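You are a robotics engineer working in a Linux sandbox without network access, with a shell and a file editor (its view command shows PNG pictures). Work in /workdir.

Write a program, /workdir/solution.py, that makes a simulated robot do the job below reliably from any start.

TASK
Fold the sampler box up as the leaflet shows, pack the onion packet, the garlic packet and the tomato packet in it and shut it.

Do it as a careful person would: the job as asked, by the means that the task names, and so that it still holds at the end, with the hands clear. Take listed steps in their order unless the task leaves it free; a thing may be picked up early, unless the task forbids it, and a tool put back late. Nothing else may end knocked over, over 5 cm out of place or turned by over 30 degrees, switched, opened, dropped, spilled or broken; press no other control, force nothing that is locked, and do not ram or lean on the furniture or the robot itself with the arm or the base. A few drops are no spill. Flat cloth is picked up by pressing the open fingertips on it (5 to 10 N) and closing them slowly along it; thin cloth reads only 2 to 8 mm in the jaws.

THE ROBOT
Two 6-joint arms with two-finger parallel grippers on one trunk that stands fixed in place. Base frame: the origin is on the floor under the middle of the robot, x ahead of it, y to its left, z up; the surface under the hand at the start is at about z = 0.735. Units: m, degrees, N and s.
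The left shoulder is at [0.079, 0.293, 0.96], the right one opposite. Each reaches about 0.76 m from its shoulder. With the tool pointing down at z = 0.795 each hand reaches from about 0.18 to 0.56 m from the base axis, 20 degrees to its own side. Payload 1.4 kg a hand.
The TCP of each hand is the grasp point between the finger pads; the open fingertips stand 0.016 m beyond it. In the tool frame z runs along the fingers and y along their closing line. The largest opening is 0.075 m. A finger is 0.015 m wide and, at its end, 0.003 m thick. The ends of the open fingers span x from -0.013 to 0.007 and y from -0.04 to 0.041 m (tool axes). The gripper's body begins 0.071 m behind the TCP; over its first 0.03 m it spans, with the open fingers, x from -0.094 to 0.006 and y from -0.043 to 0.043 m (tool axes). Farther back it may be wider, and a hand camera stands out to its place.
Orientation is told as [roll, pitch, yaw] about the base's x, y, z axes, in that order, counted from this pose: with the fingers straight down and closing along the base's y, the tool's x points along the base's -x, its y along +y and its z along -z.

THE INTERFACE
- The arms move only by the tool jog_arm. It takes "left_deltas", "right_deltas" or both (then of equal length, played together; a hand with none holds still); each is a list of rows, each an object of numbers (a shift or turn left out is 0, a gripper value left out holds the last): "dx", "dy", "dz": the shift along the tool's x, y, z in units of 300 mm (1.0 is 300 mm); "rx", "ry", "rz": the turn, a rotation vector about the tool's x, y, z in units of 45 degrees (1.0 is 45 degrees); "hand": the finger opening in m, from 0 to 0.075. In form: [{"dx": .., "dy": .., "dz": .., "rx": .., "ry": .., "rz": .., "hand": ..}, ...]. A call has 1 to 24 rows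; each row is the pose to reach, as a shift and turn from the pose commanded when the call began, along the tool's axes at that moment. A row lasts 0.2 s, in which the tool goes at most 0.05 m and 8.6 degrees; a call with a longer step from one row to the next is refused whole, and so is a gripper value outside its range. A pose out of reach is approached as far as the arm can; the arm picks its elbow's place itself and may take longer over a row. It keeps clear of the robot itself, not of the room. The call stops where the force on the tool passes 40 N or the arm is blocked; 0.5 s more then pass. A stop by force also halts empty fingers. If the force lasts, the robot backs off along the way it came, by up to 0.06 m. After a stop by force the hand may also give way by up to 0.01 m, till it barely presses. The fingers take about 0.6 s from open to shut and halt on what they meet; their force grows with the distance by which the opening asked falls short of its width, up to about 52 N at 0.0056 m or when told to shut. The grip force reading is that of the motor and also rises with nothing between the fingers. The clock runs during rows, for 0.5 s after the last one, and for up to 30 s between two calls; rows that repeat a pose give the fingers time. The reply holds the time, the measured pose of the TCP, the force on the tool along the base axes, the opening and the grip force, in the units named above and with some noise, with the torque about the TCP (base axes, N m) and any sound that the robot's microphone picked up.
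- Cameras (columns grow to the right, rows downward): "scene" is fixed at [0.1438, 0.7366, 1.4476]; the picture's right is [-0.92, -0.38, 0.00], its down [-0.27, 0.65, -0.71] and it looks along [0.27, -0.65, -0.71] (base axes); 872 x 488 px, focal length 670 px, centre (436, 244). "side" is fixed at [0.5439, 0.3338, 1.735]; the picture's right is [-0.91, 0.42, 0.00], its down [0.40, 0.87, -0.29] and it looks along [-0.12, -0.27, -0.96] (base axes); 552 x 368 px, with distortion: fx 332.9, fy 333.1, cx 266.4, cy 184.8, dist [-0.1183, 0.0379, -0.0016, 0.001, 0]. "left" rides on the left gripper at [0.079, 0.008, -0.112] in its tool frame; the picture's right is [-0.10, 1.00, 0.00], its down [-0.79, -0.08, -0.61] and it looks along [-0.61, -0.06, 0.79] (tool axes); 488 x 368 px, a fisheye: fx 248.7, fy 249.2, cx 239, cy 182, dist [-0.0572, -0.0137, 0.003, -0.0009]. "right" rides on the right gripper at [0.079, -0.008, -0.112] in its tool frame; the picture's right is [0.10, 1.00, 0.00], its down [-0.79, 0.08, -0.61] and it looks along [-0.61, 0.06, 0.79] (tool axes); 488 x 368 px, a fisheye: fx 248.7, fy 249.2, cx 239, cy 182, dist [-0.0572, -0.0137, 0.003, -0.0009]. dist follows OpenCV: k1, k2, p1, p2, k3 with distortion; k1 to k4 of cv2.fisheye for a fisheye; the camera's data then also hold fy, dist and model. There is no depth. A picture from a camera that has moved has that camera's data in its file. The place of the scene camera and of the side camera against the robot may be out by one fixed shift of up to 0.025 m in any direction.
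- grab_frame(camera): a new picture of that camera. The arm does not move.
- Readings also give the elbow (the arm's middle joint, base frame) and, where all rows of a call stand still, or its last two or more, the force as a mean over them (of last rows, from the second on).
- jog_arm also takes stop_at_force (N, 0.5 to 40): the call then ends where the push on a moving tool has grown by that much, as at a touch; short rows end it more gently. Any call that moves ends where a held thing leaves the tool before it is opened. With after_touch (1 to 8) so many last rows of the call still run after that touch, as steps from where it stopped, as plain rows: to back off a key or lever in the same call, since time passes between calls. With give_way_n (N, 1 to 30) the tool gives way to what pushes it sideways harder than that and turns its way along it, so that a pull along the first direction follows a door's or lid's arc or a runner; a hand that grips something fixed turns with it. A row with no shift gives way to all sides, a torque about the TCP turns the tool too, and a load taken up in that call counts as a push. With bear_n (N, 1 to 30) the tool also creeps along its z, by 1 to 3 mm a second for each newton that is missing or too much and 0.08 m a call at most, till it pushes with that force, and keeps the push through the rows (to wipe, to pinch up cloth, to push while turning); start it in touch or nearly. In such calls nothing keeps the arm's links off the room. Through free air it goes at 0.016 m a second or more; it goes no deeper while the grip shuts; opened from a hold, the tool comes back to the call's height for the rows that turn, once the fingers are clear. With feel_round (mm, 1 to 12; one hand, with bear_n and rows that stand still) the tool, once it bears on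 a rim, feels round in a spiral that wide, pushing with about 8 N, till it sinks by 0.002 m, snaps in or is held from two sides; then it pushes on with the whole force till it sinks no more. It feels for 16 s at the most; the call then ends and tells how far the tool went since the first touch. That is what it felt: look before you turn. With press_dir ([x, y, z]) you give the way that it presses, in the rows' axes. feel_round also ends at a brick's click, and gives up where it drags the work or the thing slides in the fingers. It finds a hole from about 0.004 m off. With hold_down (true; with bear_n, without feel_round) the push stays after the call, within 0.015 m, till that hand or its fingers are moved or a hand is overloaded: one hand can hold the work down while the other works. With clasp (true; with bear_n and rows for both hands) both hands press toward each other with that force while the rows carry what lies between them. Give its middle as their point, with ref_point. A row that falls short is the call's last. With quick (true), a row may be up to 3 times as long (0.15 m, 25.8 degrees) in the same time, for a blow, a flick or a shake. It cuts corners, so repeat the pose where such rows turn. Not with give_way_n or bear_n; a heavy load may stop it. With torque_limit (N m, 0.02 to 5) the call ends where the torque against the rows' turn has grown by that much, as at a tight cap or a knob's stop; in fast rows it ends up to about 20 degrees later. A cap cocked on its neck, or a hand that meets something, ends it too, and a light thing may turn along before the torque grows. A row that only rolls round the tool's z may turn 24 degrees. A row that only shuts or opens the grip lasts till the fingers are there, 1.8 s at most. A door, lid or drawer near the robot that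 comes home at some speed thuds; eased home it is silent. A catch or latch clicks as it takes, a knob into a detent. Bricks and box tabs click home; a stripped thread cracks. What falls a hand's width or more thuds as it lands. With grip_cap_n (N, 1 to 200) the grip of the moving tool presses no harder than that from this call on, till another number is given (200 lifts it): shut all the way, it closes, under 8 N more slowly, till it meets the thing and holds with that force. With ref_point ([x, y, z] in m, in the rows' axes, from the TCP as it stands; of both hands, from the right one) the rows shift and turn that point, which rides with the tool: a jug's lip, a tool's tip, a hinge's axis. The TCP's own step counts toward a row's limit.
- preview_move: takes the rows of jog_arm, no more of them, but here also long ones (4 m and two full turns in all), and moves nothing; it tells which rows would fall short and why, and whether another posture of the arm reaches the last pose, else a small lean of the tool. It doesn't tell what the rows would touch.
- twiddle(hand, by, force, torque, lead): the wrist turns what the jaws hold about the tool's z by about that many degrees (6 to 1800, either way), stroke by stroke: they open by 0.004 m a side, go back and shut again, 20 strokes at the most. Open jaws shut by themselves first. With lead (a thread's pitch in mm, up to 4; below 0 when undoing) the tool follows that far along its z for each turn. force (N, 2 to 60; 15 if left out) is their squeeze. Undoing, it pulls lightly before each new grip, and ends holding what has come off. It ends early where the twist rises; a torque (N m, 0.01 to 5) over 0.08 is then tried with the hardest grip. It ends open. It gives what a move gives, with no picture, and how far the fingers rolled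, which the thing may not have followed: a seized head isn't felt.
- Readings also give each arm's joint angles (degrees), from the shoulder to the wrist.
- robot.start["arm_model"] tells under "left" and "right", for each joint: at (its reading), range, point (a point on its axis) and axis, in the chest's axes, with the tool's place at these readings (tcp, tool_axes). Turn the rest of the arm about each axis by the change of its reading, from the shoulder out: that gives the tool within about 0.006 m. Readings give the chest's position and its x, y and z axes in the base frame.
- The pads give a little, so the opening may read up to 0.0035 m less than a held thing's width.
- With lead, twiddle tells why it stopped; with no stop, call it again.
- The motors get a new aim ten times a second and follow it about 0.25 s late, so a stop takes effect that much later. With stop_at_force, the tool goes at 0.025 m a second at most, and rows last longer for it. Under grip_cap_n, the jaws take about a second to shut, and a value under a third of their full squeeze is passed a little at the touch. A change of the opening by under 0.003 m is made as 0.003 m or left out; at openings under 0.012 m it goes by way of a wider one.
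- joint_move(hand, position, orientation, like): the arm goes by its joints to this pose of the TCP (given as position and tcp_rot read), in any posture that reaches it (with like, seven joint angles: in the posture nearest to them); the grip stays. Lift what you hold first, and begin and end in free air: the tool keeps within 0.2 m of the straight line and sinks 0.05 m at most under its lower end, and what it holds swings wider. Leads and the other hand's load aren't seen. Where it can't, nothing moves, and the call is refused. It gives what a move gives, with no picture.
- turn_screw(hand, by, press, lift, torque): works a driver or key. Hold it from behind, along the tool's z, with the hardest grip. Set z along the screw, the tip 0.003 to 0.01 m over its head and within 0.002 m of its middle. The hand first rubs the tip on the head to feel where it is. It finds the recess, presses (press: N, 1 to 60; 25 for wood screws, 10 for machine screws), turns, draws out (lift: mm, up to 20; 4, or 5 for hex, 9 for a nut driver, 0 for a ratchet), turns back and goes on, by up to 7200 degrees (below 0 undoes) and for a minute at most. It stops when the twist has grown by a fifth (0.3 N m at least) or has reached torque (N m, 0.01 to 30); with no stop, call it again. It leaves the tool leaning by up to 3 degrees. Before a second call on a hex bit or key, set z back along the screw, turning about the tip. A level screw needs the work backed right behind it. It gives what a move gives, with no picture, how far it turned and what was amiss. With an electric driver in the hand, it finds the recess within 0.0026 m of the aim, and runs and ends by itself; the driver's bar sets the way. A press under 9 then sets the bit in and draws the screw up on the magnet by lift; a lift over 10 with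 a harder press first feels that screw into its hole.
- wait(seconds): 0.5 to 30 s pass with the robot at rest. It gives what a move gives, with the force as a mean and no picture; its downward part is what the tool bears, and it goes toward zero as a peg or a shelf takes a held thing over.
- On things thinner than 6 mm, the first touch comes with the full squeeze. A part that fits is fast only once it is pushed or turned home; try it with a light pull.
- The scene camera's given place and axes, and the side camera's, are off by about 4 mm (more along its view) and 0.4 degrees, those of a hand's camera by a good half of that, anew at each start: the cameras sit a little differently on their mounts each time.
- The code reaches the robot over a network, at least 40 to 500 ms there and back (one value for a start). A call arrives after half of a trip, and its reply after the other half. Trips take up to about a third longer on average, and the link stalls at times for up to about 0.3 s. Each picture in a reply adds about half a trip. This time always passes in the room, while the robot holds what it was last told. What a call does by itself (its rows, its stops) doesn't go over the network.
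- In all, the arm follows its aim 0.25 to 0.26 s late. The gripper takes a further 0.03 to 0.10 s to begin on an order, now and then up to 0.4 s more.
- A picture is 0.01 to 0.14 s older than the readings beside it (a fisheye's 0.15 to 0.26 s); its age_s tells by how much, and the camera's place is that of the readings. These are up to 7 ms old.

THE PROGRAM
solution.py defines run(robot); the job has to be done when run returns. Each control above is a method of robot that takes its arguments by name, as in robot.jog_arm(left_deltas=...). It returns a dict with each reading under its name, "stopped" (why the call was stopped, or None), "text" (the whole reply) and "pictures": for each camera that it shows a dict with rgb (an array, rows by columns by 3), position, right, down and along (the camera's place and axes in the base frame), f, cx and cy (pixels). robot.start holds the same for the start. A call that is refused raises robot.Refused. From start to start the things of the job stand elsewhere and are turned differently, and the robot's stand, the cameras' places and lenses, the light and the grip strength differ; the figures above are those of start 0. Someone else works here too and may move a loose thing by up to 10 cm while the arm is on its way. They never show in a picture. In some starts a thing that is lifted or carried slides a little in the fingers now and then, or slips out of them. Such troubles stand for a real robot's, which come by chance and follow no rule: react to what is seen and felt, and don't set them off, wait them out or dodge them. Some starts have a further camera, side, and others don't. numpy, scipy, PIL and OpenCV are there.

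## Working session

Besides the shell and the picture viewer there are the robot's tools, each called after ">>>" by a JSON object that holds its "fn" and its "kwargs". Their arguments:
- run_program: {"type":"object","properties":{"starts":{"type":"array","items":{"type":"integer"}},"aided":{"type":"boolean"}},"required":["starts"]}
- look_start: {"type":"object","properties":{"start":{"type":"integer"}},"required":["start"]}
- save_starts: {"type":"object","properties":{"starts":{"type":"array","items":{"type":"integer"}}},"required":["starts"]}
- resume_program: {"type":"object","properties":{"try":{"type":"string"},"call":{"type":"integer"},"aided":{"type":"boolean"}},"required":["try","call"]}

Start 0 reads:
t: 0.0
left_position: [0.3474, 0.1877, 0.9459]
left_tcp_rot: [0.3, -0.3, -0.6]
left_force: [-0.7, 0.9, 0.5]
left_wrist_torque: [-0.02, 0.0, -0.05]
left_opening: 0.0751
left_grip_force: 0.2
left_joint angles: [19.0, 17.3, 0.0, 92.4, 70.2, 90.4, 18.4]
left_elbow: [0.153, 0.268, 1.2121]
right_position: [0.3178, -0.1003, 0.946]
right_tcp_rot: [0.2, -0.3, 0.8]
right_force: [-0.1, -0.4, -0.4]
right_wrist_torque: [0.04, 0.05, 0.01]
right_opening: 0.0751
right_grip_force: 0.1
right_joint angles: [33.6, 19.8, 0.0, 88.9, 70.9, 90.0, 32.8]
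right_elbow: [0.1509, -0.239, 1.208]
chest position: [0.0001, 0.0, 0.9601]
chest axes: [[1.0, 0.0, 0.0], [0.0, 1.0, 0.0], [0.0, 0.0, 1.0]]
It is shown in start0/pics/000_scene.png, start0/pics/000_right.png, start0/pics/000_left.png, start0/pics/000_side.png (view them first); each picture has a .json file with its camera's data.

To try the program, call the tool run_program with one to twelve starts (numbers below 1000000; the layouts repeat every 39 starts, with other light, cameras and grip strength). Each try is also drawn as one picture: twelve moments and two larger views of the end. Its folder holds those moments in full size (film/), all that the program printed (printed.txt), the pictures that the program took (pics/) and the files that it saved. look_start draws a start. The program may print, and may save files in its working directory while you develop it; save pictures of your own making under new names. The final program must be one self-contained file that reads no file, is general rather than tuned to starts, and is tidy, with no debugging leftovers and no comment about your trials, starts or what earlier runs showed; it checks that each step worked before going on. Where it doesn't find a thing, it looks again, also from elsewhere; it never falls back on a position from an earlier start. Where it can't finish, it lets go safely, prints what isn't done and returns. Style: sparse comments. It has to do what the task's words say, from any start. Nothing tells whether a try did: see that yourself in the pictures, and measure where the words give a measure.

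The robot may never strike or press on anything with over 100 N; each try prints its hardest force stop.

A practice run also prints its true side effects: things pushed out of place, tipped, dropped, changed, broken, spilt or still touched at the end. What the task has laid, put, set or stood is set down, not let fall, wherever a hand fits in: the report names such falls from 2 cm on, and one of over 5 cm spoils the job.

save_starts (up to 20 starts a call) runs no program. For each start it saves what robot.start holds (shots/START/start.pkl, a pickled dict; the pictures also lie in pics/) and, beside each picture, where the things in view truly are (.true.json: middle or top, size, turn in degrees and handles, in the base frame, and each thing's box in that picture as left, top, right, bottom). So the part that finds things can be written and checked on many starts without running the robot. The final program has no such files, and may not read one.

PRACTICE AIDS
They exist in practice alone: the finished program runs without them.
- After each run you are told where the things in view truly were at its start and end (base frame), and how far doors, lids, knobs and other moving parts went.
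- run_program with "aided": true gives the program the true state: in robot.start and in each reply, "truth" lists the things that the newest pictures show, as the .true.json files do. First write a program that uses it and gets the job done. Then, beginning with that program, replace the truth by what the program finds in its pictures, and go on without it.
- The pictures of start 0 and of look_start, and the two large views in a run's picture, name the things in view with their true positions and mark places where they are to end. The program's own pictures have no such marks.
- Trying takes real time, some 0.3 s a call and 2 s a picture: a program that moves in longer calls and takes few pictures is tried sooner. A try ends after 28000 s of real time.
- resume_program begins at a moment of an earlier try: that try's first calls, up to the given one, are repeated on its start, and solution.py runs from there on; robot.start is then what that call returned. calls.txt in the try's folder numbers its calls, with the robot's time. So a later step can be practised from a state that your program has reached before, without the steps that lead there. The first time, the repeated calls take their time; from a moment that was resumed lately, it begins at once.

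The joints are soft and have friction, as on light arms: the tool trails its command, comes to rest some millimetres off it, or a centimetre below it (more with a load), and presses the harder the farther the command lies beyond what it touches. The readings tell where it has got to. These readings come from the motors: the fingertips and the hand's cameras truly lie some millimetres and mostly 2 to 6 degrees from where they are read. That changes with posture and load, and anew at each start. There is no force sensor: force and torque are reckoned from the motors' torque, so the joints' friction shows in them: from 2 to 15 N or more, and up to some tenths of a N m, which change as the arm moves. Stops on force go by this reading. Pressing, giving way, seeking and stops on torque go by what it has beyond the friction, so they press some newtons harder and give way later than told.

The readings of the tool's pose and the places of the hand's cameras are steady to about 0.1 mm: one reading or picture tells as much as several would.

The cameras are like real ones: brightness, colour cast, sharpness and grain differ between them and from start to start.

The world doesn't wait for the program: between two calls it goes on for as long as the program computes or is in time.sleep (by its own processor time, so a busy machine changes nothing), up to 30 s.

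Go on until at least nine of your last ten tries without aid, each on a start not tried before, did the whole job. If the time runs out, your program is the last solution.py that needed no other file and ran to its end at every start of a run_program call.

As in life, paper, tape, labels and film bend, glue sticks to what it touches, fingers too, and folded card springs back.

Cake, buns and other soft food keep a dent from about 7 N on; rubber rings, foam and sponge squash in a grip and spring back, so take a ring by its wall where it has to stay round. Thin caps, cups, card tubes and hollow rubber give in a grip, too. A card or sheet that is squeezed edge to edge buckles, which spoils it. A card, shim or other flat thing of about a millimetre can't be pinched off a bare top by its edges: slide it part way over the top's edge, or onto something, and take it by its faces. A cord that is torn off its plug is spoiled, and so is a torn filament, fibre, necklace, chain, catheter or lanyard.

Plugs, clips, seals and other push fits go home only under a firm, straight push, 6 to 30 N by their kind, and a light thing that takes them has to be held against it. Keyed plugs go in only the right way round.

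```bash
cd /workdir; ls -laR . | head -60; cat start0/pics/*.json; nproc; free -g; python3 -c "import cv2, scipy, numpy; print(cv2.__version__, scipy.__version__, numpy.__version__)"
```

```text
.:
total 16
drwxr-xr-x  4 agent agent 4096 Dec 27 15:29 .
drwxr-xr-x 22 root  root  4096 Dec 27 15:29 ..
drwxr-xr-x  2 agent agent 4096 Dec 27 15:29 pics
drwxr-xr-x  3 agent agent 4096 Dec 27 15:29 start0

./pics:
total 8
drwxr-xr-x 2 agent agent 4096 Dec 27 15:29 .
drwxr-xr-x 4 agent agent 4096 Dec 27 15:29 ..

./start0:
total 12
drwxr-xr-x 3 agent agent 4096 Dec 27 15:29 .
drwxr-xr-x 4 agent agent 4096 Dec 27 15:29 ..
drwxr-xr-x 2 agent agent 4096 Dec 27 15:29 pics

./start0/pics:
total 1360
drwxr-xr-x 2 agent agent   4096 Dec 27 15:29 .
drwxr-xr-x 3 agent agent   4096 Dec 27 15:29 ..
-rw-r--r-- 1 agent agent    275 Jan  1  1970 000_left.json
-rw-r--r-- 1 agent agent 256156 Jan  1  1970 000_left.png
-rw-r--r-- 1 agent agent    276 Jan  1  1970 000_right.json
-rw-r--r-- 1 agent agent 246992 Jan  1  1970 000_right.png
-rw-r--r-- 1 agent agent    197 Jan  1  1970 000_scene.json
-rw-r--r-- 1 agent agent 537210 Jan  1  1970 000_scene.png
-rw-r--r-- 1 agent agent    274 Jan  1  1970 000_side.json
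-rw-r--r-- 1 agent agent 318095 Jan  1  1970 000_side.png
{"position": [0.2676, 0.1959, 1.0561], "right": [0.1075, 0.9942, 0.0053], "down": [0.7829, -0.0879, 0.6159], "along": [0.6128, -0.0621, -0.7877], "f": 248.7, "cx": 239.0, "cy": 182.0, "fy": 249.2, "dist": [-0.0572, -0.0137, 0.003, -0.0009], "model": "fisheye", "age_s": 0.21}{"position": [0.2379, -0.1095, 1.0577], "right": [-0.1119, 0.9937, 0.0012], "down": [0.7825, 0.0873, 0.6165], "along": [0.6124, 0.0699, -0.7874], "f": 248.7, "cx": 239.0, "cy": 182.0, "fy": 249.2, "dist": [-0.0572, -0.0137, 0.003, -0.0009], "model": "fisheye", "age_s": 0.228}{"position": [0.1438, 0.7366, 1.4476], "right": [-0.9235, -0.3837, 0.0], "down": [-0.2706, 0.6512, -0.709], "along": [0.272, -0.6548, -0.7052], "f": 670.4, "cx": 436.0, "cy": 244.0, "age_s": 0.062}{"position": [0.5439, 0.3338, 1.735], "right": [-0.906, 0.4232, 0.0], "down": [0.4044, 0.8658, -0.2949], "along": [-0.1248, -0.2672, -0.9555], "f": 332.9, "cx": 266.4, "cy": 184.8, "fy": 333.1, "dist": [-0.1183, 0.0379, -0.0016, 0.001, 0], "model": "radial", "age_s": 0.119}2
               total        used        free      shared  buff/cache   available
Mem:               3           0           3           0           0           3
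Swap:              0           0           0
4.12.0 1.16.1 2.3.5
```

View /workdir/start0/pics/000_scene.png

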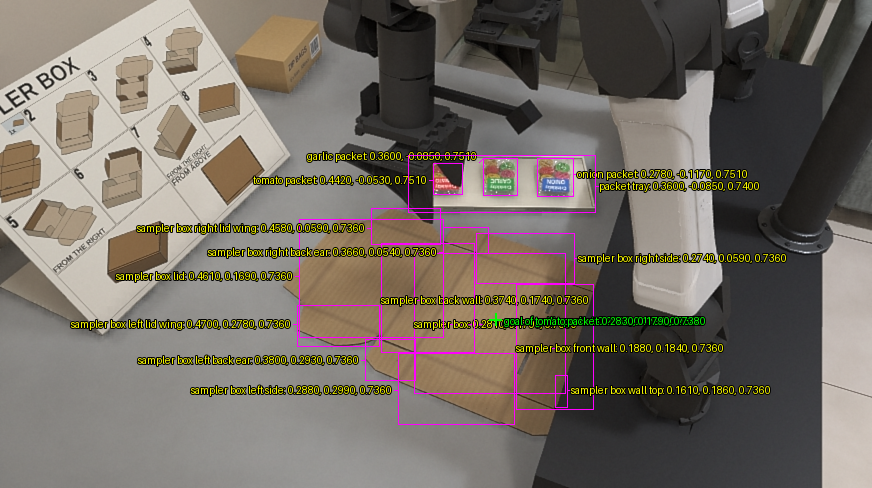

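View /workdir/start0/pics/000_right.png

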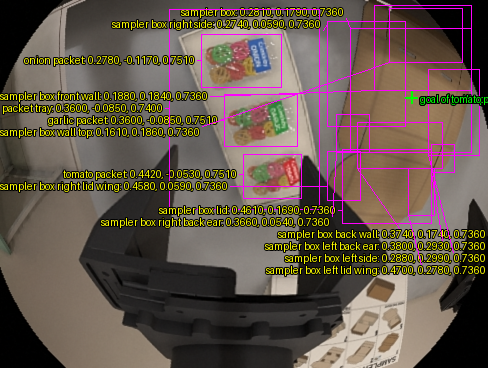

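View /workdir/start0/pics/000_left.png

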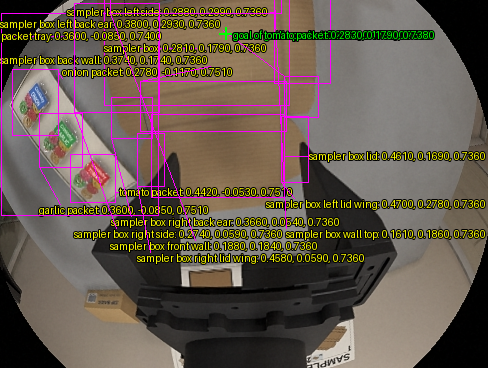

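View /workdir/start0/pics/000_side.png

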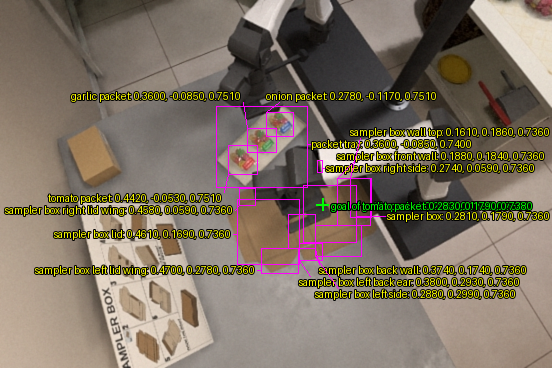

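>>> {"fn": "save_starts", "kwargs": {"starts": [0,1,2,3,4,5,6,7,8,9,10,11,12,13,14,15,16,17,18,19]}}

```text
shots/0: start.pkl, pics/000_scene.true.json, pics/000_right.true.json, pics/000_left.true.json, pics/000_side.true.json
shots/1: start.pkl, pics/000_scene.true.json, pics/000_right.true.json, pics/000_left.true.json, pics/000_side.true.json
shots/2: start.pkl, pics/000_scene.true.json, pics/000_right.true.json, pics/000_left.true.json, pics/000_side.true.json
shots/3: start.pkl, pics/000_scene.true.json, pics/000_right.true.json, pics/000_left.true.json, pics/000_side.true.json
shots/4: start.pkl, pics/000_scene.true.json, pics/000_right.true.json, pics/000_left.true.json, pics/000_side.true.json
shots/5: start.pkl, pics/000_scene.true.json, pics/000_right.true.json, pics/000_left.true.json, pics/000_side.true.json
shots/6: start.pkl, pics/000_scene.true.json, pics/000_right.true.json, pics/000_left.true.json, pics/000_side.true.json
shots/7: start.pkl, pics/000_scene.true.json, pics/000_right.true.json, pics/000_left.true.json, pics/000_side.true.json
shots/8: start.pkl, pics/000_scene.true.json, pics/000_right.true.json, pics/000_left.true.json, pics/000_side.true.json
shots/9: start.pkl, pics/000_scene.true.json, pics/000_right.true.json, pics/000_left.true.json, pics/000_side.true.json
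shots/10: start.pkl, pics/000_scene.true.json, pics/000_right.true.json, pics/000_left.true.json, pics/000_side.true.json
shots/11: start.pkl, pics/000_scene.true.json, pics/000_right.true.json, pics/000_left.true.json, pics/000_side.true.json
shots/12: start.pkl, pics/000_scene.true.json, pics/000_right.true.json, pics/000_left.true.json, pics/000_side.true.json
shots/13: start.pkl, pics/000_scene.true.json, pics/000_right.true.json, pics/000_left.true.json, pics/000_side.true.json
shots/14: start.pkl, pics/000_scene.true.json, pics/000_right.true.json, pics/000_left.true.json, pics/000_side.true.json
shots/15: start.pkl, pics/000_scene.true.json, pics/000_right.true.json, pics/000_left.true.json, pics/000_side.true.json
shots/16: start.pkl, pics/000_scene.true.json, pics/000_right.true.json, pics/000_left.true.json, pics/000_side.true.json
shots/17: start.pkl, pics/000_scene.true.json, pics/000_right.true.json, pics/000_left.true.json, pics/000_side.true.json
shots/18: start.pkl, pics/000_scene.true.json, pics/000_right.true.json, pics/000_left.true.json, pics/000_side.true.json
shots/19: start.pkl, pics/000_scene.true.json, pics/000_right.true.json, pics/000_left.true.json, pics/000_side.true.json
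```

>>> {"fn": "save_starts", "kwargs": {"starts": [20,21,22,23,24,25,26,27,28,29,30,31,32,33,34,35,36,37,38,39]}}

```text
shots/20: start.pkl, pics/000_scene.true.json, pics/000_right.true.json, pics/000_left.true.json, pics/000_side.true.json
shots/21: start.pkl, pics/000_scene.true.json, pics/000_right.true.json, pics/000_left.true.json, pics/000_side.true.json
shots/22: start.pkl, pics/000_scene.true.json, pics/000_right.true.json, pics/000_left.true.json, pics/000_side.true.json
shots/23: start.pkl, pics/000_scene.true.json, pics/000_right.true.json, pics/000_left.true.json, pics/000_side.true.json
shots/24: start.pkl, pics/000_scene.true.json, pics/000_right.true.json, pics/000_left.true.json, pics/000_side.true.json
shots/25: start.pkl, pics/000_scene.true.json, pics/000_right.true.json, pics/000_left.true.json, pics/000_side.true.json
shots/26: start.pkl, pics/000_scene.true.json, pics/000_right.true.json, pics/000_left.true.json, pics/000_side.true.json
shots/27: start.pkl, pics/000_scene.true.json, pics/000_right.true.json, pics/000_left.true.json, pics/000_side.true.json
shots/28: start.pkl, pics/000_scene.true.json, pics/000_right.true.json, pics/000_left.true.json, pics/000_side.true.json
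shots/29: start.pkl, pics/000_scene.true.json, pics/000_right.true.json, pics/000_left.true.json, pics/000_side.true.json
shots/30: start.pkl, pics/000_scene.true.json, pics/000_right.true.json, pics/000_left.true.json, pics/000_side.true.json
shots/31: start.pkl, pics/000_scene.true.json, pics/000_right.true.json, pics/000_left.true.json, pics/000_side.true.json
shots/32: start.pkl, pics/000_scene.true.json, pics/000_right.true.json, pics/000_left.true.json, pics/000_side.true.json
shots/33: start.pkl, pics/000_scene.true.json, pics/000_right.true.json, pics/000_left.true.json, pics/000_side.true.json
shots/34: start.pkl, pics/000_scene.true.json, pics/000_right.true.json, pics/000_left.true.json, pics/000_side.true.json
shots/35: start.pkl, pics/000_scene.true.json, pics/000_right.true.json, pics/000_left.true.json, pics/000_side.true.json
shots/36: start.pkl, pics/000_scene.true.json, pics/000_right.true.json, pics/000_left.true.json, pics/000_side.true.json
shots/37: start.pkl, pics/000_scene.true.json, pics/000_right.true.json, pics/000_left.true.json, pics/000_side.true.json
shots/38: start.pkl, pics/000_scene.true.json, pics/000_right.true.json, pics/000_left.true.json, pics/000_side.true.json
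shots/39: start.pkl, pics/000_scene.true.json, pics/000_right.true.json, pics/000_left.true.json, pics/000_side.true.json
```

```bash
cd /workdir; ls shots/0/pics; cat shots/0/pics/000_scene.true.json; python3 -c "
import pickle
s=pickle.load(open('shots/0/start.pkl','rb'))
for k,v in s.items():
    if k!='pictures': print(k,v)
print({k:list(v) for k,v in s['pictures'].items()})
"
```

```text
000_left.json
000_left.png
000_left.true.json
000_right.json
000_right.png
000_right.true.json
000_scene.json
000_scene.png
000_scene.true.json
000_side.json
000_side.png
000_side.true.json
{"time_s": 0.0, "things": [{"name": "sampler box", "centre": [0.281, 0.179, 0.736], "size": [0.193, 0.138, 0.003], "yaw": -93.0, "tilt": 0, "foot_top_z": [0.735, 0.738], "box": [414, 253, 565, 393]}, {"name": "onion packet", "centre": [0.278, -0.117, 0.751], "size": [0.052, 0.088, 0.02], "yaw": 18.0, "tilt": 0, "foot_top_z": [0.741, 0.761], "box": [537, 158, 573, 196]}, {"name": "sampler box inside", "top": [0.283, 0.179, 0.738], "size": [0.166, 0.101], "yaw": -93.0}, {"name": "garlic packet", "centre": [0.36, -0.085, 0.751], "size": [0.052, 0.088, 0.02], "yaw": 21.0, "tilt": 0, "foot_top_z": [0.741, 0.761], "box": [483, 158, 517, 195]}, {"name": "tomato packet", "centre": [0.442, -0.053, 0.751], "size": [0.052, 0.088, 0.02], "yaw": 24.0, "tilt": 0, "foot_top_z": [0.741, 0.761], "box": [433, 163, 462, 194]}, {"name": "sampler box back wall", "centre": [0.374, 0.174, 0.736], "moves": "turns", "axis": [-0.06, -1.0, 0.0], "pivot": [0.35, 0.175, 0.736], "now": -0.0, "shut_open": [90.0, 0.0], "box": [381, 243, 474, 352]}, {"name": "packet tray", "centre": [0.36, -0.085, 0.74], "size": [0.13, 0.29, 0.01], "yaw": -69.0, "tilt": 0, "foot_top_z": [0.735, 0.745], "box": [408, 155, 595, 212]}, {"name": "sampler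 box left back ear", "centre": [0.38, 0.293, 0.736], "handles": [[0.399, 0.283, 0.736]], "moves": "turns", "axis": [-0.06, -1.0, 0.0], "pivot": [0.353, 0.296, 0.736], "now": 0.0, "shut_open": [90.0, 0.0], "box": [365, 339, 415, 380]}, {"name": "sampler box lid", "centre": [0.461, 0.169, 0.736], "moves": "turns", "axis": [-0.06, -1.0, 0.0], "pivot": [0.397, 0.172, 0.736], "now": -0.0, "shut_open": [90.0, 0.0], "box": [299, 219, 443, 337]}, {"name": "sampler box left side", "centre": [0.288, 0.299, 0.736], "moves": "turns", "axis": [1.0, -0.06, 0.0], "pivot": [0.286, 0.275, 0.736], "now": 0.0, "shut_open": [90.0, 0.0], "box": [398, 353, 514, 424]}, {"name": "sampler box right back ear", "centre": [0.366, 0.054, 0.736], "handles": [[0.386, 0.057, 0.736]], "moves": "turns", "axis": [-0.06, -1.0, 0.0], "pivot": [0.34, 0.054, 0.736], "now": 0.0, "shut_open": [90.0, 0.0], "box": [443, 227, 488, 253]}, {"name": "sampler box left lid wing", "centre": [0.47, 0.278, 0.736], "handles": [[0.482, 0.291, 0.736]], "moves": "turns", "axis": [1.0, -0.06, 0.0], "pivot": [0.466, 0.26, 0.736], "now": 0.0, "shut_open": [90.0, 0.0], "box": [297, 305, 379, 346]}, {"name": "sampler box right side", "centre": [0.274, 0.059, 0.736], "moves": "turns", "axis": [-1.0, 0.06, 0.0], "pivot": [0.275, 0.082, 0.736], "now": 0.0, "shut_open": [90.0, 0.0], "box": [476, 233, 574, 283]}, {"name": "sampler box front wall", "centre": [0.188, 0.184, 0.736], "moves": "turns", "axis": [0.06, 1.0, 0.0], "pivot": [0.212, 0.183, 0.736], "now": -0.0, "shut_open": [90.0, 0.0], "box": [516, 284, 593, 409]}, {"name": "sampler box right lid wing", "centre": [0.458, 0.059, 0.736], "handles": [[0.468, 0.045, 0.736]], "moves": "turns", "axis": [-1.0, 0.06, 0.0], "pivot": [0.456, 0.077, 0.736], "now": 0.0, "shut_open": [90.0,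 0.0], "box": [371, 208, 440, 244]}, {"name": "sampler box wall top", "centre": [0.161, 0.186, 0.736], "moves": "turns", "axis": [0.06, 1.0, 0.0], "pivot": [0.165, 0.185, 0.736], "now": -0.0, "shut_open": [90.0, 0.0], "box": [555, 375, 567, 407]}]}stopped None
text t: 0.0
left_position: [0.3474, 0.1877, 0.9459]
left_tcp_rot: [0.3, -0.3, -0.6]
left_force: [-0.7, 0.9, 0.5]
left_wrist_torque: [-0.02, 0.0, -0.05]
left_opening: 0.0751
left_grip_force: 0.2
left_joint angles: [19.0, 17.3, 0.0, 92.4, 70.2, 90.4, 18.4]
left_elbow: [0.153, 0.268, 1.2121]
right_position: [0.3178, -0.1003, 0.946]
right_tcp_rot: [0.2, -0.3, 0.8]
right_force: [-0.1, -0.4, -0.4]
right_wrist_torque: [0.04, 0.05, 0.01]
right_opening: 0.0751
right_grip_force: 0.1
right_joint angles: [33.6, 19.8, 0.0, 88.9, 70.9, 90.0, 32.8]
right_elbow: [0.1509, -0.239, 1.208]
chest position: [0.0001, 0.0, 0.9601]
chest axes: [[1.0, 0.0, 0.0], [0.0, 1.0, 0.0], [0.0, 0.0, 1.0]]
t 0.0
left_position [0.3474, 0.1877, 0.9459]
left_tcp_rot [0.3, -0.3, -0.6]
left_force [-0.7, 0.9, 0.5]
left_wrist_torque [-0.02, 0.0, -0.05]
left_opening 0.0751
left_grip_force 0.2
left_joint angles [19.0, 17.3, 0.0, 92.4, 70.2, 90.4, 18.4]
left_elbow [0.153, 0.268, 1.2121]
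right_position [0.3178, -0.1003, 0.946]
right_tcp_rot [0.2, -0.3, 0.8]
right_force [-0.1, -0.4, -0.4]
right_wrist_torque [0.04, 0.05, 0.01]
right_opening 0.0751
right_grip_force 0.1
right_joint angles [33.6, 19.8, 0.0, 88.9, 70.9, 90.0, 32.8]
right_elbow [0.1509, -0.239, 1.208]
chest position [0.0001, 0.0, 0.9601]
chest axes [[1.0, 0.0, 0.0], [0.0, 1.0, 0.0], [0.0, 0.0, 1.0]]
arm_model {'left': {'at': [19.0, 17.26, 0.0, 92.35, 70.21, 90.4, 18.4], 'range': [[-148.0, 173.0], [-88.0, 118.0], [0.0, 0.0], [2.0, 175.0], [-88.0, 88.0], [2.0, 178.0], [-118.0, 118.0]], 'point': [[0.06, 0.3, -0.0409], [0.0789, 0.2935, 0.0], [0.0789, 0.2935, 0.0], [0.153, 0.268, 0.2521], [0.3902, 0.1863, 0.2264], [0.4278, 0.1734, 0.1525], [0.3906, 0.1864, 0.1171]], 'axis': [[0.0, 0.0, -1.0], [0.3256, 0.9455, 0.0], [0.0, 0.0, 0.0], [0.3256, 0.9455, 0.0], [0.3256, 0.9455, 0.0], [0.9455, -0.3256, 0.0031], [-0.0052, -0.0057, 1.0]], 'slides': [False, False, False, False, False, False, False], 'tcp': [0.3473, 0.1876, -0.0141], 'tool_axes': [[-0.9999, 0.0104, -0.0052], [0.0103, 0.9999, 0.0057], [0.0052, 0.0057, -1.0]]}, 'right': {'at': [33.62, 19.78, 0.0, 88.94, 70.95, 90.04, 32.82], 'range': [[-148.0, 173.0], [-88.0, 118.0], [0.0, 0.0], [2.0, 175.0], [-88.0, 88.0], [2.0, 178.0], [-118.0, 118.0]], 'point': [[0.06, -0.3, -0.0409], [0.0766, -0.2889, 0.0], [0.0766, -0.2889, 0.0], [0.151, -0.2394, 0.2484], [0.3603, -0.1003, 0.2266], [0.3935, -0.0782, 0.1529], [0.3608, -0.1, 0.1174]], 'axis': [[0.0, 0.0, 1.0], [-0.5537, 0.8327, 0.0], [0.0, 0.0, 0.0], [-0.5537, 0.8327, 0.0], [-0.5537, 0.8327, 0.0], [-0.8327, -0.5537, -0.0059], [0.0052, 0.0027, -1.0]], 'slides': [False, False, False, False, False, False, False], 'tcp': [0.3175, -0.1002, -0.0139], 'tool_axes': [[-0.9999, -0.014, -0.0053], [-0.014, 0.9999, 0.0027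], [0.0052, 0.0027, -1.0]]}}
{'scene': ['position', 'right', 'down', 'along', 'f', 'cx', 'cy', 'age_s', 'rgb'], 'right': ['position', 'right', 'down', 'along', 'f', 'cx', 'cy', 'fy', 'dist', 'model', 'age_s', 'rgb'], 'left': ['position', 'right', 'down', 'along', 'f', 'cx', 'cy', 'fy', 'dist', 'model', 'age_s', 'rgb'], 'side': ['position', 'right', 'down', 'along', 'f', 'cx', 'cy', 'fy', 'dist', 'model', 'age_s', 'rgb']}
```

View /workdir/shots/0/pics/000_scene.png

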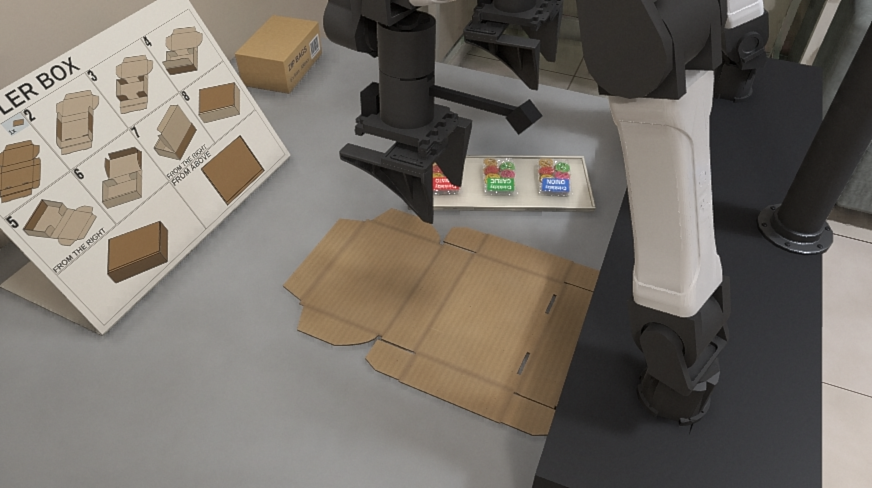

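```bash
cd /workdir; cat > summ.py <<'E'
import json,pickle,glob,numpy as np
for i in range(40):
    th={}
    for f in glob.glob(f'shots/{i}/pics/*.true.json'):
        for t in json.load(open(f))['things']: th[t['name']]=t
    s=pickle.load(open(f'shots/{i}/start.pkl','rb'))
    b=th['sampler box']
    print(i,b['centre'],b['size'],b['yaw'],'tray',th['packet tray']['centre'][:2],th['packet tray']['yaw'],[ (n[:3],th[n]['centre'][:2],th[n]['yaw']) for n in th if n.endswith('packet')],list(s['pictures']), s['chest position'])
names=set()
for f in glob.glob('shots/*/pics/*.true.json'):
    for t in json.load(open(f))['things']: names.add(t['name'])
print(names)
E
python3 summ.py
python3 - <<'E'
from PIL import Image
import numpy as np
W=Image.new('RGB',(436*4,244*5))
for i in range(20):
    W.paste(Image.open(f'/workdir/shots/{i}/pics/000_scene.png').resize((436,244)),((i%4)*436,(i//4)*244))
W.save('/workdir/pics/m0.png')
E
```

```text
0 [0.281, 0.179, 0.736] [0.193, 0.138, 0.003] -93.0 tray [0.36, -0.085] -69.0 [('oni', [0.278, -0.117], 18.0), ('gar', [0.36, -0.085], 21.0), ('tom', [0.442, -0.053], 24.0)] ['scene', 'right', 'left', 'side'] [0.0001, 0.0, 0.9601]Traceback (most recent call last):
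  File "/workdir/summ.py", line 8, in <module>
    print(i,b['centre'],b['size'],b['yaw'],'tray',th['packet tray']['centre'][:2],th['packet tray']['yaw'],[ (n[:3],th[n]['centre'][:2],th[n]['yaw']) for n in th if n.endswith('packet')],list(s['pictures']), s['chest position'])
                                                  ~~^^^^^^^^^^^^^^^
KeyError: 'packet tray'
```

View /workdir/pics/m0.png

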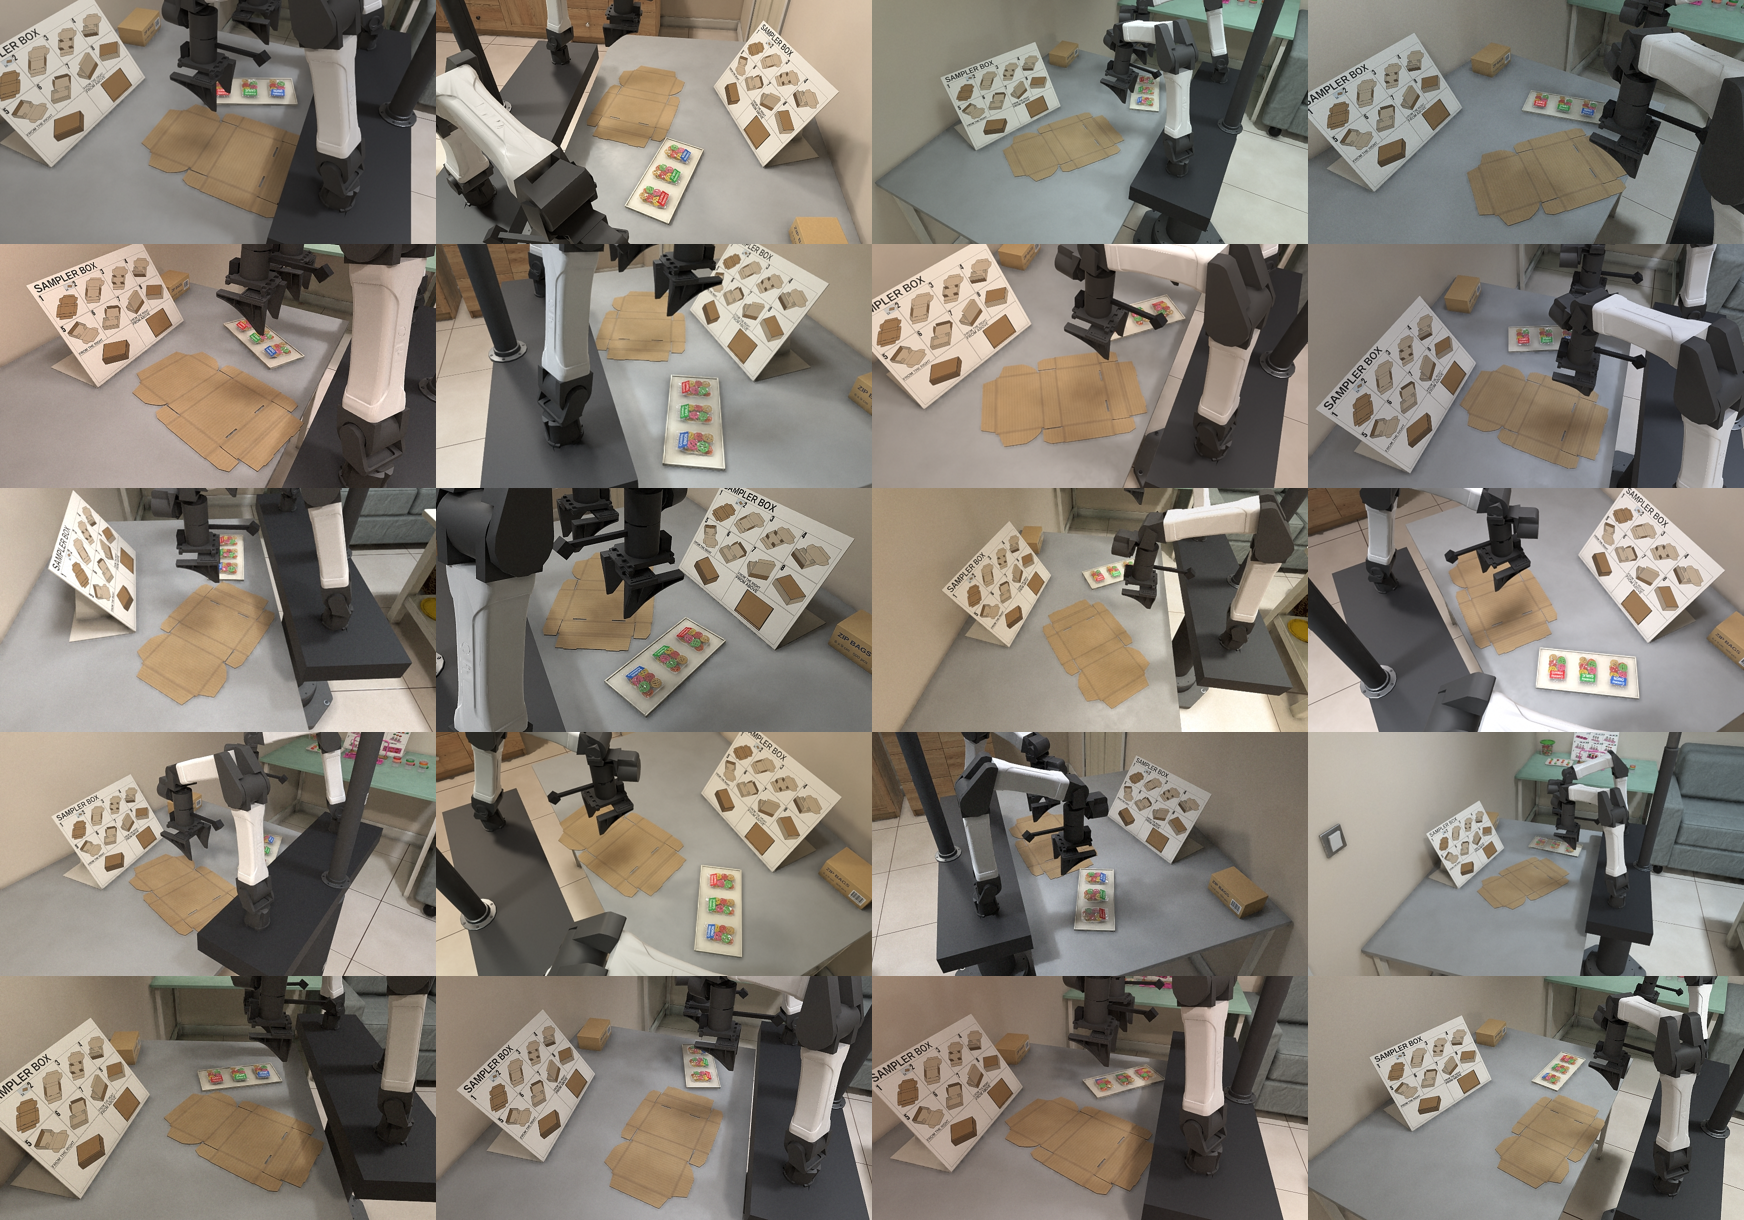

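```bash
cd /workdir; cat > summ.py <<'E'
import json,pickle,glob,numpy as np
for i in range(40):
    th={}
    for f in glob.glob(f'shots/{i}/pics/*.true.json'):
        for t in json.load(open(f))['things']: th[t['name']]=t
    s=pickle.load(open(f'shots/{i}/start.pkl','rb'))
    b=th['sampler box']
    print(i,b['centre'],b['size'][:2],b['yaw'],[ (n[:3],th[n]['centre'][:2],th[n]['yaw']) for n in th if n.endswith('packet')],len(s['pictures']), s['chest position'][2], np.round(s['arm_model']['left']['point'][0],2))
names=set()
for f in glob.glob('shots/*/pics/*.true.json'):
    for t in json.load(open(f))['things']: names.add(t['name'])
print(names)
E
python3 summ.py
python3 - <<'E'
from PIL import Image
import numpy as np
im=Image.open('/workdir/shots/9/pics/000_scene.png'); print(im.size)
im.crop((490,20,850,330)).resize((1440,1240),Image.LANCZOS).save('/workdir/pics/leaf.png')
E
```

```text
0 [0.281, 0.179, 0.736] [0.193, 0.138] -93.0 [('oni', [0.278, -0.117], 18.0), ('gar', [0.36, -0.085], 21.0), ('tom', [0.442, -0.053], 24.0)] 4 0.9601 [ 0.06  0.3  -0.04]
1 [0.348, 0.194, 0.736] [0.193, 0.138] -11.0 [('oni', [0.515, -0.013], -111.0), ('gar', [0.488, -0.097], -108.0), ('tom', [0.461, -0.18], -105.0)] 4 0.9601 [ 0.06  0.3  -0.04]
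2 [0.478, 0.22, 0.736] [0.193, 0.138] -34.0 [('oni', [0.33, -0.139], -74.0), ('gar', [0.359, -0.222], -71.0), ('tom', [0.388, -0.305], -68.0)] 4 0.96 [ 0.06  0.3  -0.04]
3 [0.476, -0.072, 0.736] [0.193, 0.138] -36.0 [('oni', [0.53, -0.349], 15.0), ('gar', [0.613, -0.322], 18.0), ('tom', [0.697, -0.295], 21.0)] 4 0.96 [ 0.06  0.3  -0.04]
4 [0.376, 0.166, 0.736] [0.193, 0.138] -103.0 [('oni', [0.359, -0.12], -35.0), ('gar', [0.433, -0.167], -32.0), ('tom', [0.508, -0.213], -29.0)] 4 0.9598 [ 0.06  0.3  -0.04]
5 [0.344, 0.185, 0.736] [0.193, 0.138] -21.0 [('oni', [0.32, -0.313], 64.0), ('gar', [0.355, -0.232], 67.0), ('tom', [0.389, -0.152], 70.0)] 4 0.96 [ 0.06  0.3  -0.04]
6 [0.41, 0.226, 0.736] [0.193, 0.138] -56.0 [('oni', [0.43, -0.067], -137.0), ('gar', [0.369, -0.131], -134.0), ('tom', [0.309, -0.194], -131.0)] 4 0.96 [ 0.06  0.3  -0.04]
7 [0.417, 0.075, 0.736] [0.193, 0.138] -94.0 [('oni', [0.438, -0.274], 18.0), ('gar', [0.52, -0.243], 21.0), ('tom', [0.602, -0.212], 24.0)] 4 0.9601 [ 0.06  0.3  -0.04]
8 [0.352, 0.176, 0.736] [0.193, 0.138] -35.0 [('oni', [0.312, -0.074], -98.0), ('gar', [0.304, -0.162], -95.0), ('tom', [0.297, -0.249], -92.0)] 4 0.9601 [ 0.06  0.3  -0.04]
9 [0.366, 0.162, 0.736] [0.193, 0.138] -31.0 [('oni', [0.348, -0.134], 17.0), ('gar', [0.431, -0.104], 20.0), ('tom', [0.514, -0.074], 23.0)] 4 0.96 [ 0.06  0.3  -0.04]
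10 [0.534, 0.25, 0.736] [0.193, 0.138] 38.0 [('oni', [0.376, -0.172], 27.0), ('gar', [0.452, -0.127], 30.0), ('tom', [0.528, -0.083], 33.0)] 4 0.9602 [ 0.06  0.3  -0.04]
11 [0.375, 0.141, 0.736] [0.193, 0.138] -5.0 [('oni', [0.541, -0.25], 141.0), ('gar', [0.47, -0.198], 144.0), ('tom', [0.398, -0.147], 147.0)] 4 0.9599 [ 0.06  0.3  -0.04]
12 [0.357, 0.224, 0.736] [0.193, 0.138] -102.0 [('oni', [0.334, -0.236], 106.0), ('gar', [0.305, -0.153], 109.0), ('tom', [0.277, -0.07], 112.0)] 4 0.9598 [ 0.06  0.3  -0.04]
13 [0.424, 0.087, 0.736] [0.193, 0.138] 21.0 [('oni', [0.509, -0.307], 50.0), ('gar', [0.562, -0.237], 53.0), ('tom', [0.615, -0.166], 56.0)] 4 0.96 [ 0.06  0.3  -0.04]
14 [0.346, 0.069, 0.736] [0.193, 0.138] 9.0 [('oni', [0.443, -0.171], -114.0), ('gar', [0.412, -0.254], -111.0), ('tom', [0.381, -0.336], -108.0)] 4 0.9601 [ 0.06  0.3  -0.04]
15 [0.465, 0.069, 0.736] [0.193, 0.138] -36.0 [('oni', [0.5, -0.256], 172.0), ('gar', [0.412, -0.248], 175.0), ('tom', [0.324, -0.24], 178.0)] 4 0.9598 [ 0.06  0.3  -0.04]
16 [0.358, 0.203, 0.736] [0.193, 0.138] -120.0 [('oni', [0.322, -0.136], 11.0), ('gar', [0.408, -0.115], 14.0), ('tom', [0.493, -0.094], 17.0)] 4 0.9599 [ 0.06  0.3  -0.04]
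17 [0.402, 0.133, 0.736] [0.193, 0.138] -8.0 [('oni', [0.401, -0.296], 103.0), ('gar', [0.377, -0.212], 106.0), ('tom', [0.352, -0.127], 109.0)] 4 0.9601 [ 0.06  0.3  -0.04]
18 [0.332, 0.177, 0.736] [0.193, 0.138] -108.0 [('oni', [0.377, -0.124], -142.0), ('gar', [0.311, -0.182], -139.0), ('tom', [0.245, -0.24], -136.0)] 4 0.96 [ 0.06  0.3  -0.04]
19 [0.451, 0.1, 0.736] [0.193, 0.138] -7.0 [('oni', [0.594, -0.154], -99.0), ('gar', [0.585, -0.242], -96.0), ('tom', [0.577, -0.329], -93.0)] 4 0.9601 [ 0.06  0.3  -0.04]
20 [0.342, 0.111, 0.736] [0.193, 0.138] -12.0 [('oni', [0.524, -0.096], -150.0), ('gar', [0.45, -0.144], -147.0), ('tom', [0.376, -0.191], -144.0)] 4 0.96 [ 0.06  0.3  -0.04]
21 [0.428, 0.129, 0.736] [0.193, 0.138] -107.0 [('oni', [0.428, -0.231], 26.0), ('gar', [0.505, -0.189], 29.0), ('tom', [0.582, -0.146], 32.0)] 4 0.96 [ 0.06  0.3  -0.04]
22 [0.524, 0.219, 0.736] [0.193, 0.138] -37.0 [('oni', [0.43, -0.214], 82.0), ('gar', [0.438, -0.126], 85.0), ('tom', [0.446, -0.039], 88.0)] 4 0.96 [ 0.06  0.3  -0.04]
23 [0.526, 0.245, 0.736] [0.193, 0.138] -45.0 [('oni', [0.477, -0.249], 105.0), ('gar', [0.45, -0.165], 108.0), ('tom', [0.423, -0.081], 111.0)] 4 0.96 [ 0.06  0.3  -0.04]
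24 [0.38, 0.166, 0.736] [0.193, 0.138] -109.0 [('oni', [0.49, -0.259], 44.0), ('gar', [0.55, -0.194], 47.0), ('tom', [0.609, -0.129], 50.0)] 4 0.9601 [ 0.06  0.3  -0.04]
25 [0.421, 0.272, 0.736] [0.193, 0.138] -69.0 [('oni', [0.417, -0.221], 80.0), ('gar', [0.428, -0.133], 83.0), ('tom', [0.439, -0.046], 86.0)] 4 0.9601 [ 0.06  0.3  -0.04]
26 [0.332, 0.078, 0.736] [0.193, 0.138] -137.0 [('oni', [0.453, -0.453], 104.0), ('gar', [0.428, -0.368], 107.0), ('tom', [0.403, -0.284], 110.0)] 4 0.96 [ 0.06  0.3  -0.04]
27 [0.403, 0.273, 0.736] [0.193, 0.138] -97.0 [('oni', [0.522, -0.003], -138.0), ('gar', [0.46, -0.065], -135.0), ('tom', [0.398, -0.128], -132.0)] 4 0.9601 [ 0.06  0.3  -0.04]
28 [0.464, 0.077, 0.736] [0.193, 0.138] -81.0 [('oni', [0.678, -0.231], -116.0), ('gar', [0.644, -0.312], -113.0), ('tom', [0.61, -0.393], -110.0)] 4 0.9599 [ 0.06  0.3  -0.04]
29 [0.379, 0.184, 0.736] [0.193, 0.138] -88.0 [('oni', [0.551, -0.16], 146.0), ('gar', [0.475, -0.115], 149.0), ('tom', [0.399, -0.071], 152.0)] 4 0.9601 [ 0.06  0.3  -0.04]
30 [0.373, 0.094, 0.736] [0.193, 0.138] -61.0 [('oni', [0.348, -0.154], -7.0), ('gar', [0.435, -0.161], -4.0), ('tom', [0.523, -0.167], -1.0)] 4 0.96 [ 0.06  0.3  -0.04]
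31 [0.487, 0.28, 0.736] [0.193, 0.138] -39.0 [('oni', [0.555, 0.006], -124.0), ('gar', [0.511, -0.07], -121.0), ('tom', [0.466, -0.146], -118.0)] 4 0.9601 [ 0.06  0.3  -0.04]
32 [0.496, 0.081, 0.736] [0.193, 0.138] 73.0 [('oni', [0.331, -0.339], 21.0), ('gar', [0.411, -0.303], 24.0), ('tom', [0.492, -0.268], 27.0)] 4 0.96 [ 0.06  0.3  -0.04]
33 [0.381, 0.175, 0.736] [0.193, 0.138] -82.0 [('oni', [0.384, -0.046], -97.0), ('gar', [0.378, -0.134], -94.0), ('tom', [0.373, -0.222], -91.0)] 4 0.9601 [ 0.06  0.3  -0.04]
34 [0.292, 0.226, 0.736] [0.193, 0.138] -74.0 [('oni', [0.421, -0.221], 100.0), ('gar', [0.401, -0.135], 103.0), ('tom', [0.381, -0.049], 106.0)] 4 0.9601 [ 0.06  0.3  -0.04]
35 [0.428, 0.065, 0.736] [0.193, 0.138] -46.0 [('oni', [0.52, -0.315], 159.0), ('gar', [0.437, -0.287], 162.0), ('tom', [0.353, -0.259], 165.0)] 4 0.96 [ 0.06  0.3  -0.04]
36 [0.355, -0.016, 0.736] [0.193, 0.138] -74.0 [('oni', [0.373, -0.427], 70.0), ('gar', [0.399, -0.342], 73.0), ('tom', [0.424, -0.258], 76.0)] 4 0.9601 [ 0.06  0.3  -0.04]
37 [0.445, 0.328, 0.736] [0.193, 0.138] 16.0 [('oni', [0.542, -0.14], 64.0), ('gar', [0.577, -0.06], 67.0), ('tom', [0.611, 0.021], 70.0)] 4 0.96 [ 0.06  0.3  -0.04]
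38 [0.394, 0.213, 0.736] [0.193, 0.138] -68.0 [('oni', [0.322, -0.274], 52.0), ('gar', [0.372, -0.202], 55.0), ('tom', [0.422, -0.13], 58.0)] 4 0.96 [ 0.06  0.3  -0.04]
39 [0.281, 0.179, 0.736] [0.193, 0.138] -93.0 [('oni', [0.278, -0.117], 18.0), ('gar', [0.36, -0.085], 21.0), ('tom', [0.442, -0.053], 24.0)] 4 0.96 [ 0.06  0.3  -0.04]
{'tomato packet', 'sampler box left back ear', 'sampler box left side', 'sampler box lid flap', 'sampler box right back ear', 'garlic packet', 'sampler box inside', 'sampler box', 'sampler box right side', 'sampler box right front ear', 'packet tray', 'sampler box left lid wing', 'sampler box front wall', 'sampler box lid', 'sampler box inner wall', 'sampler box back wall', 'sampler box left front ear', 'sampler box right lid wing', 'onion packet', 'sampler box wall top'}
(872, 488)
```

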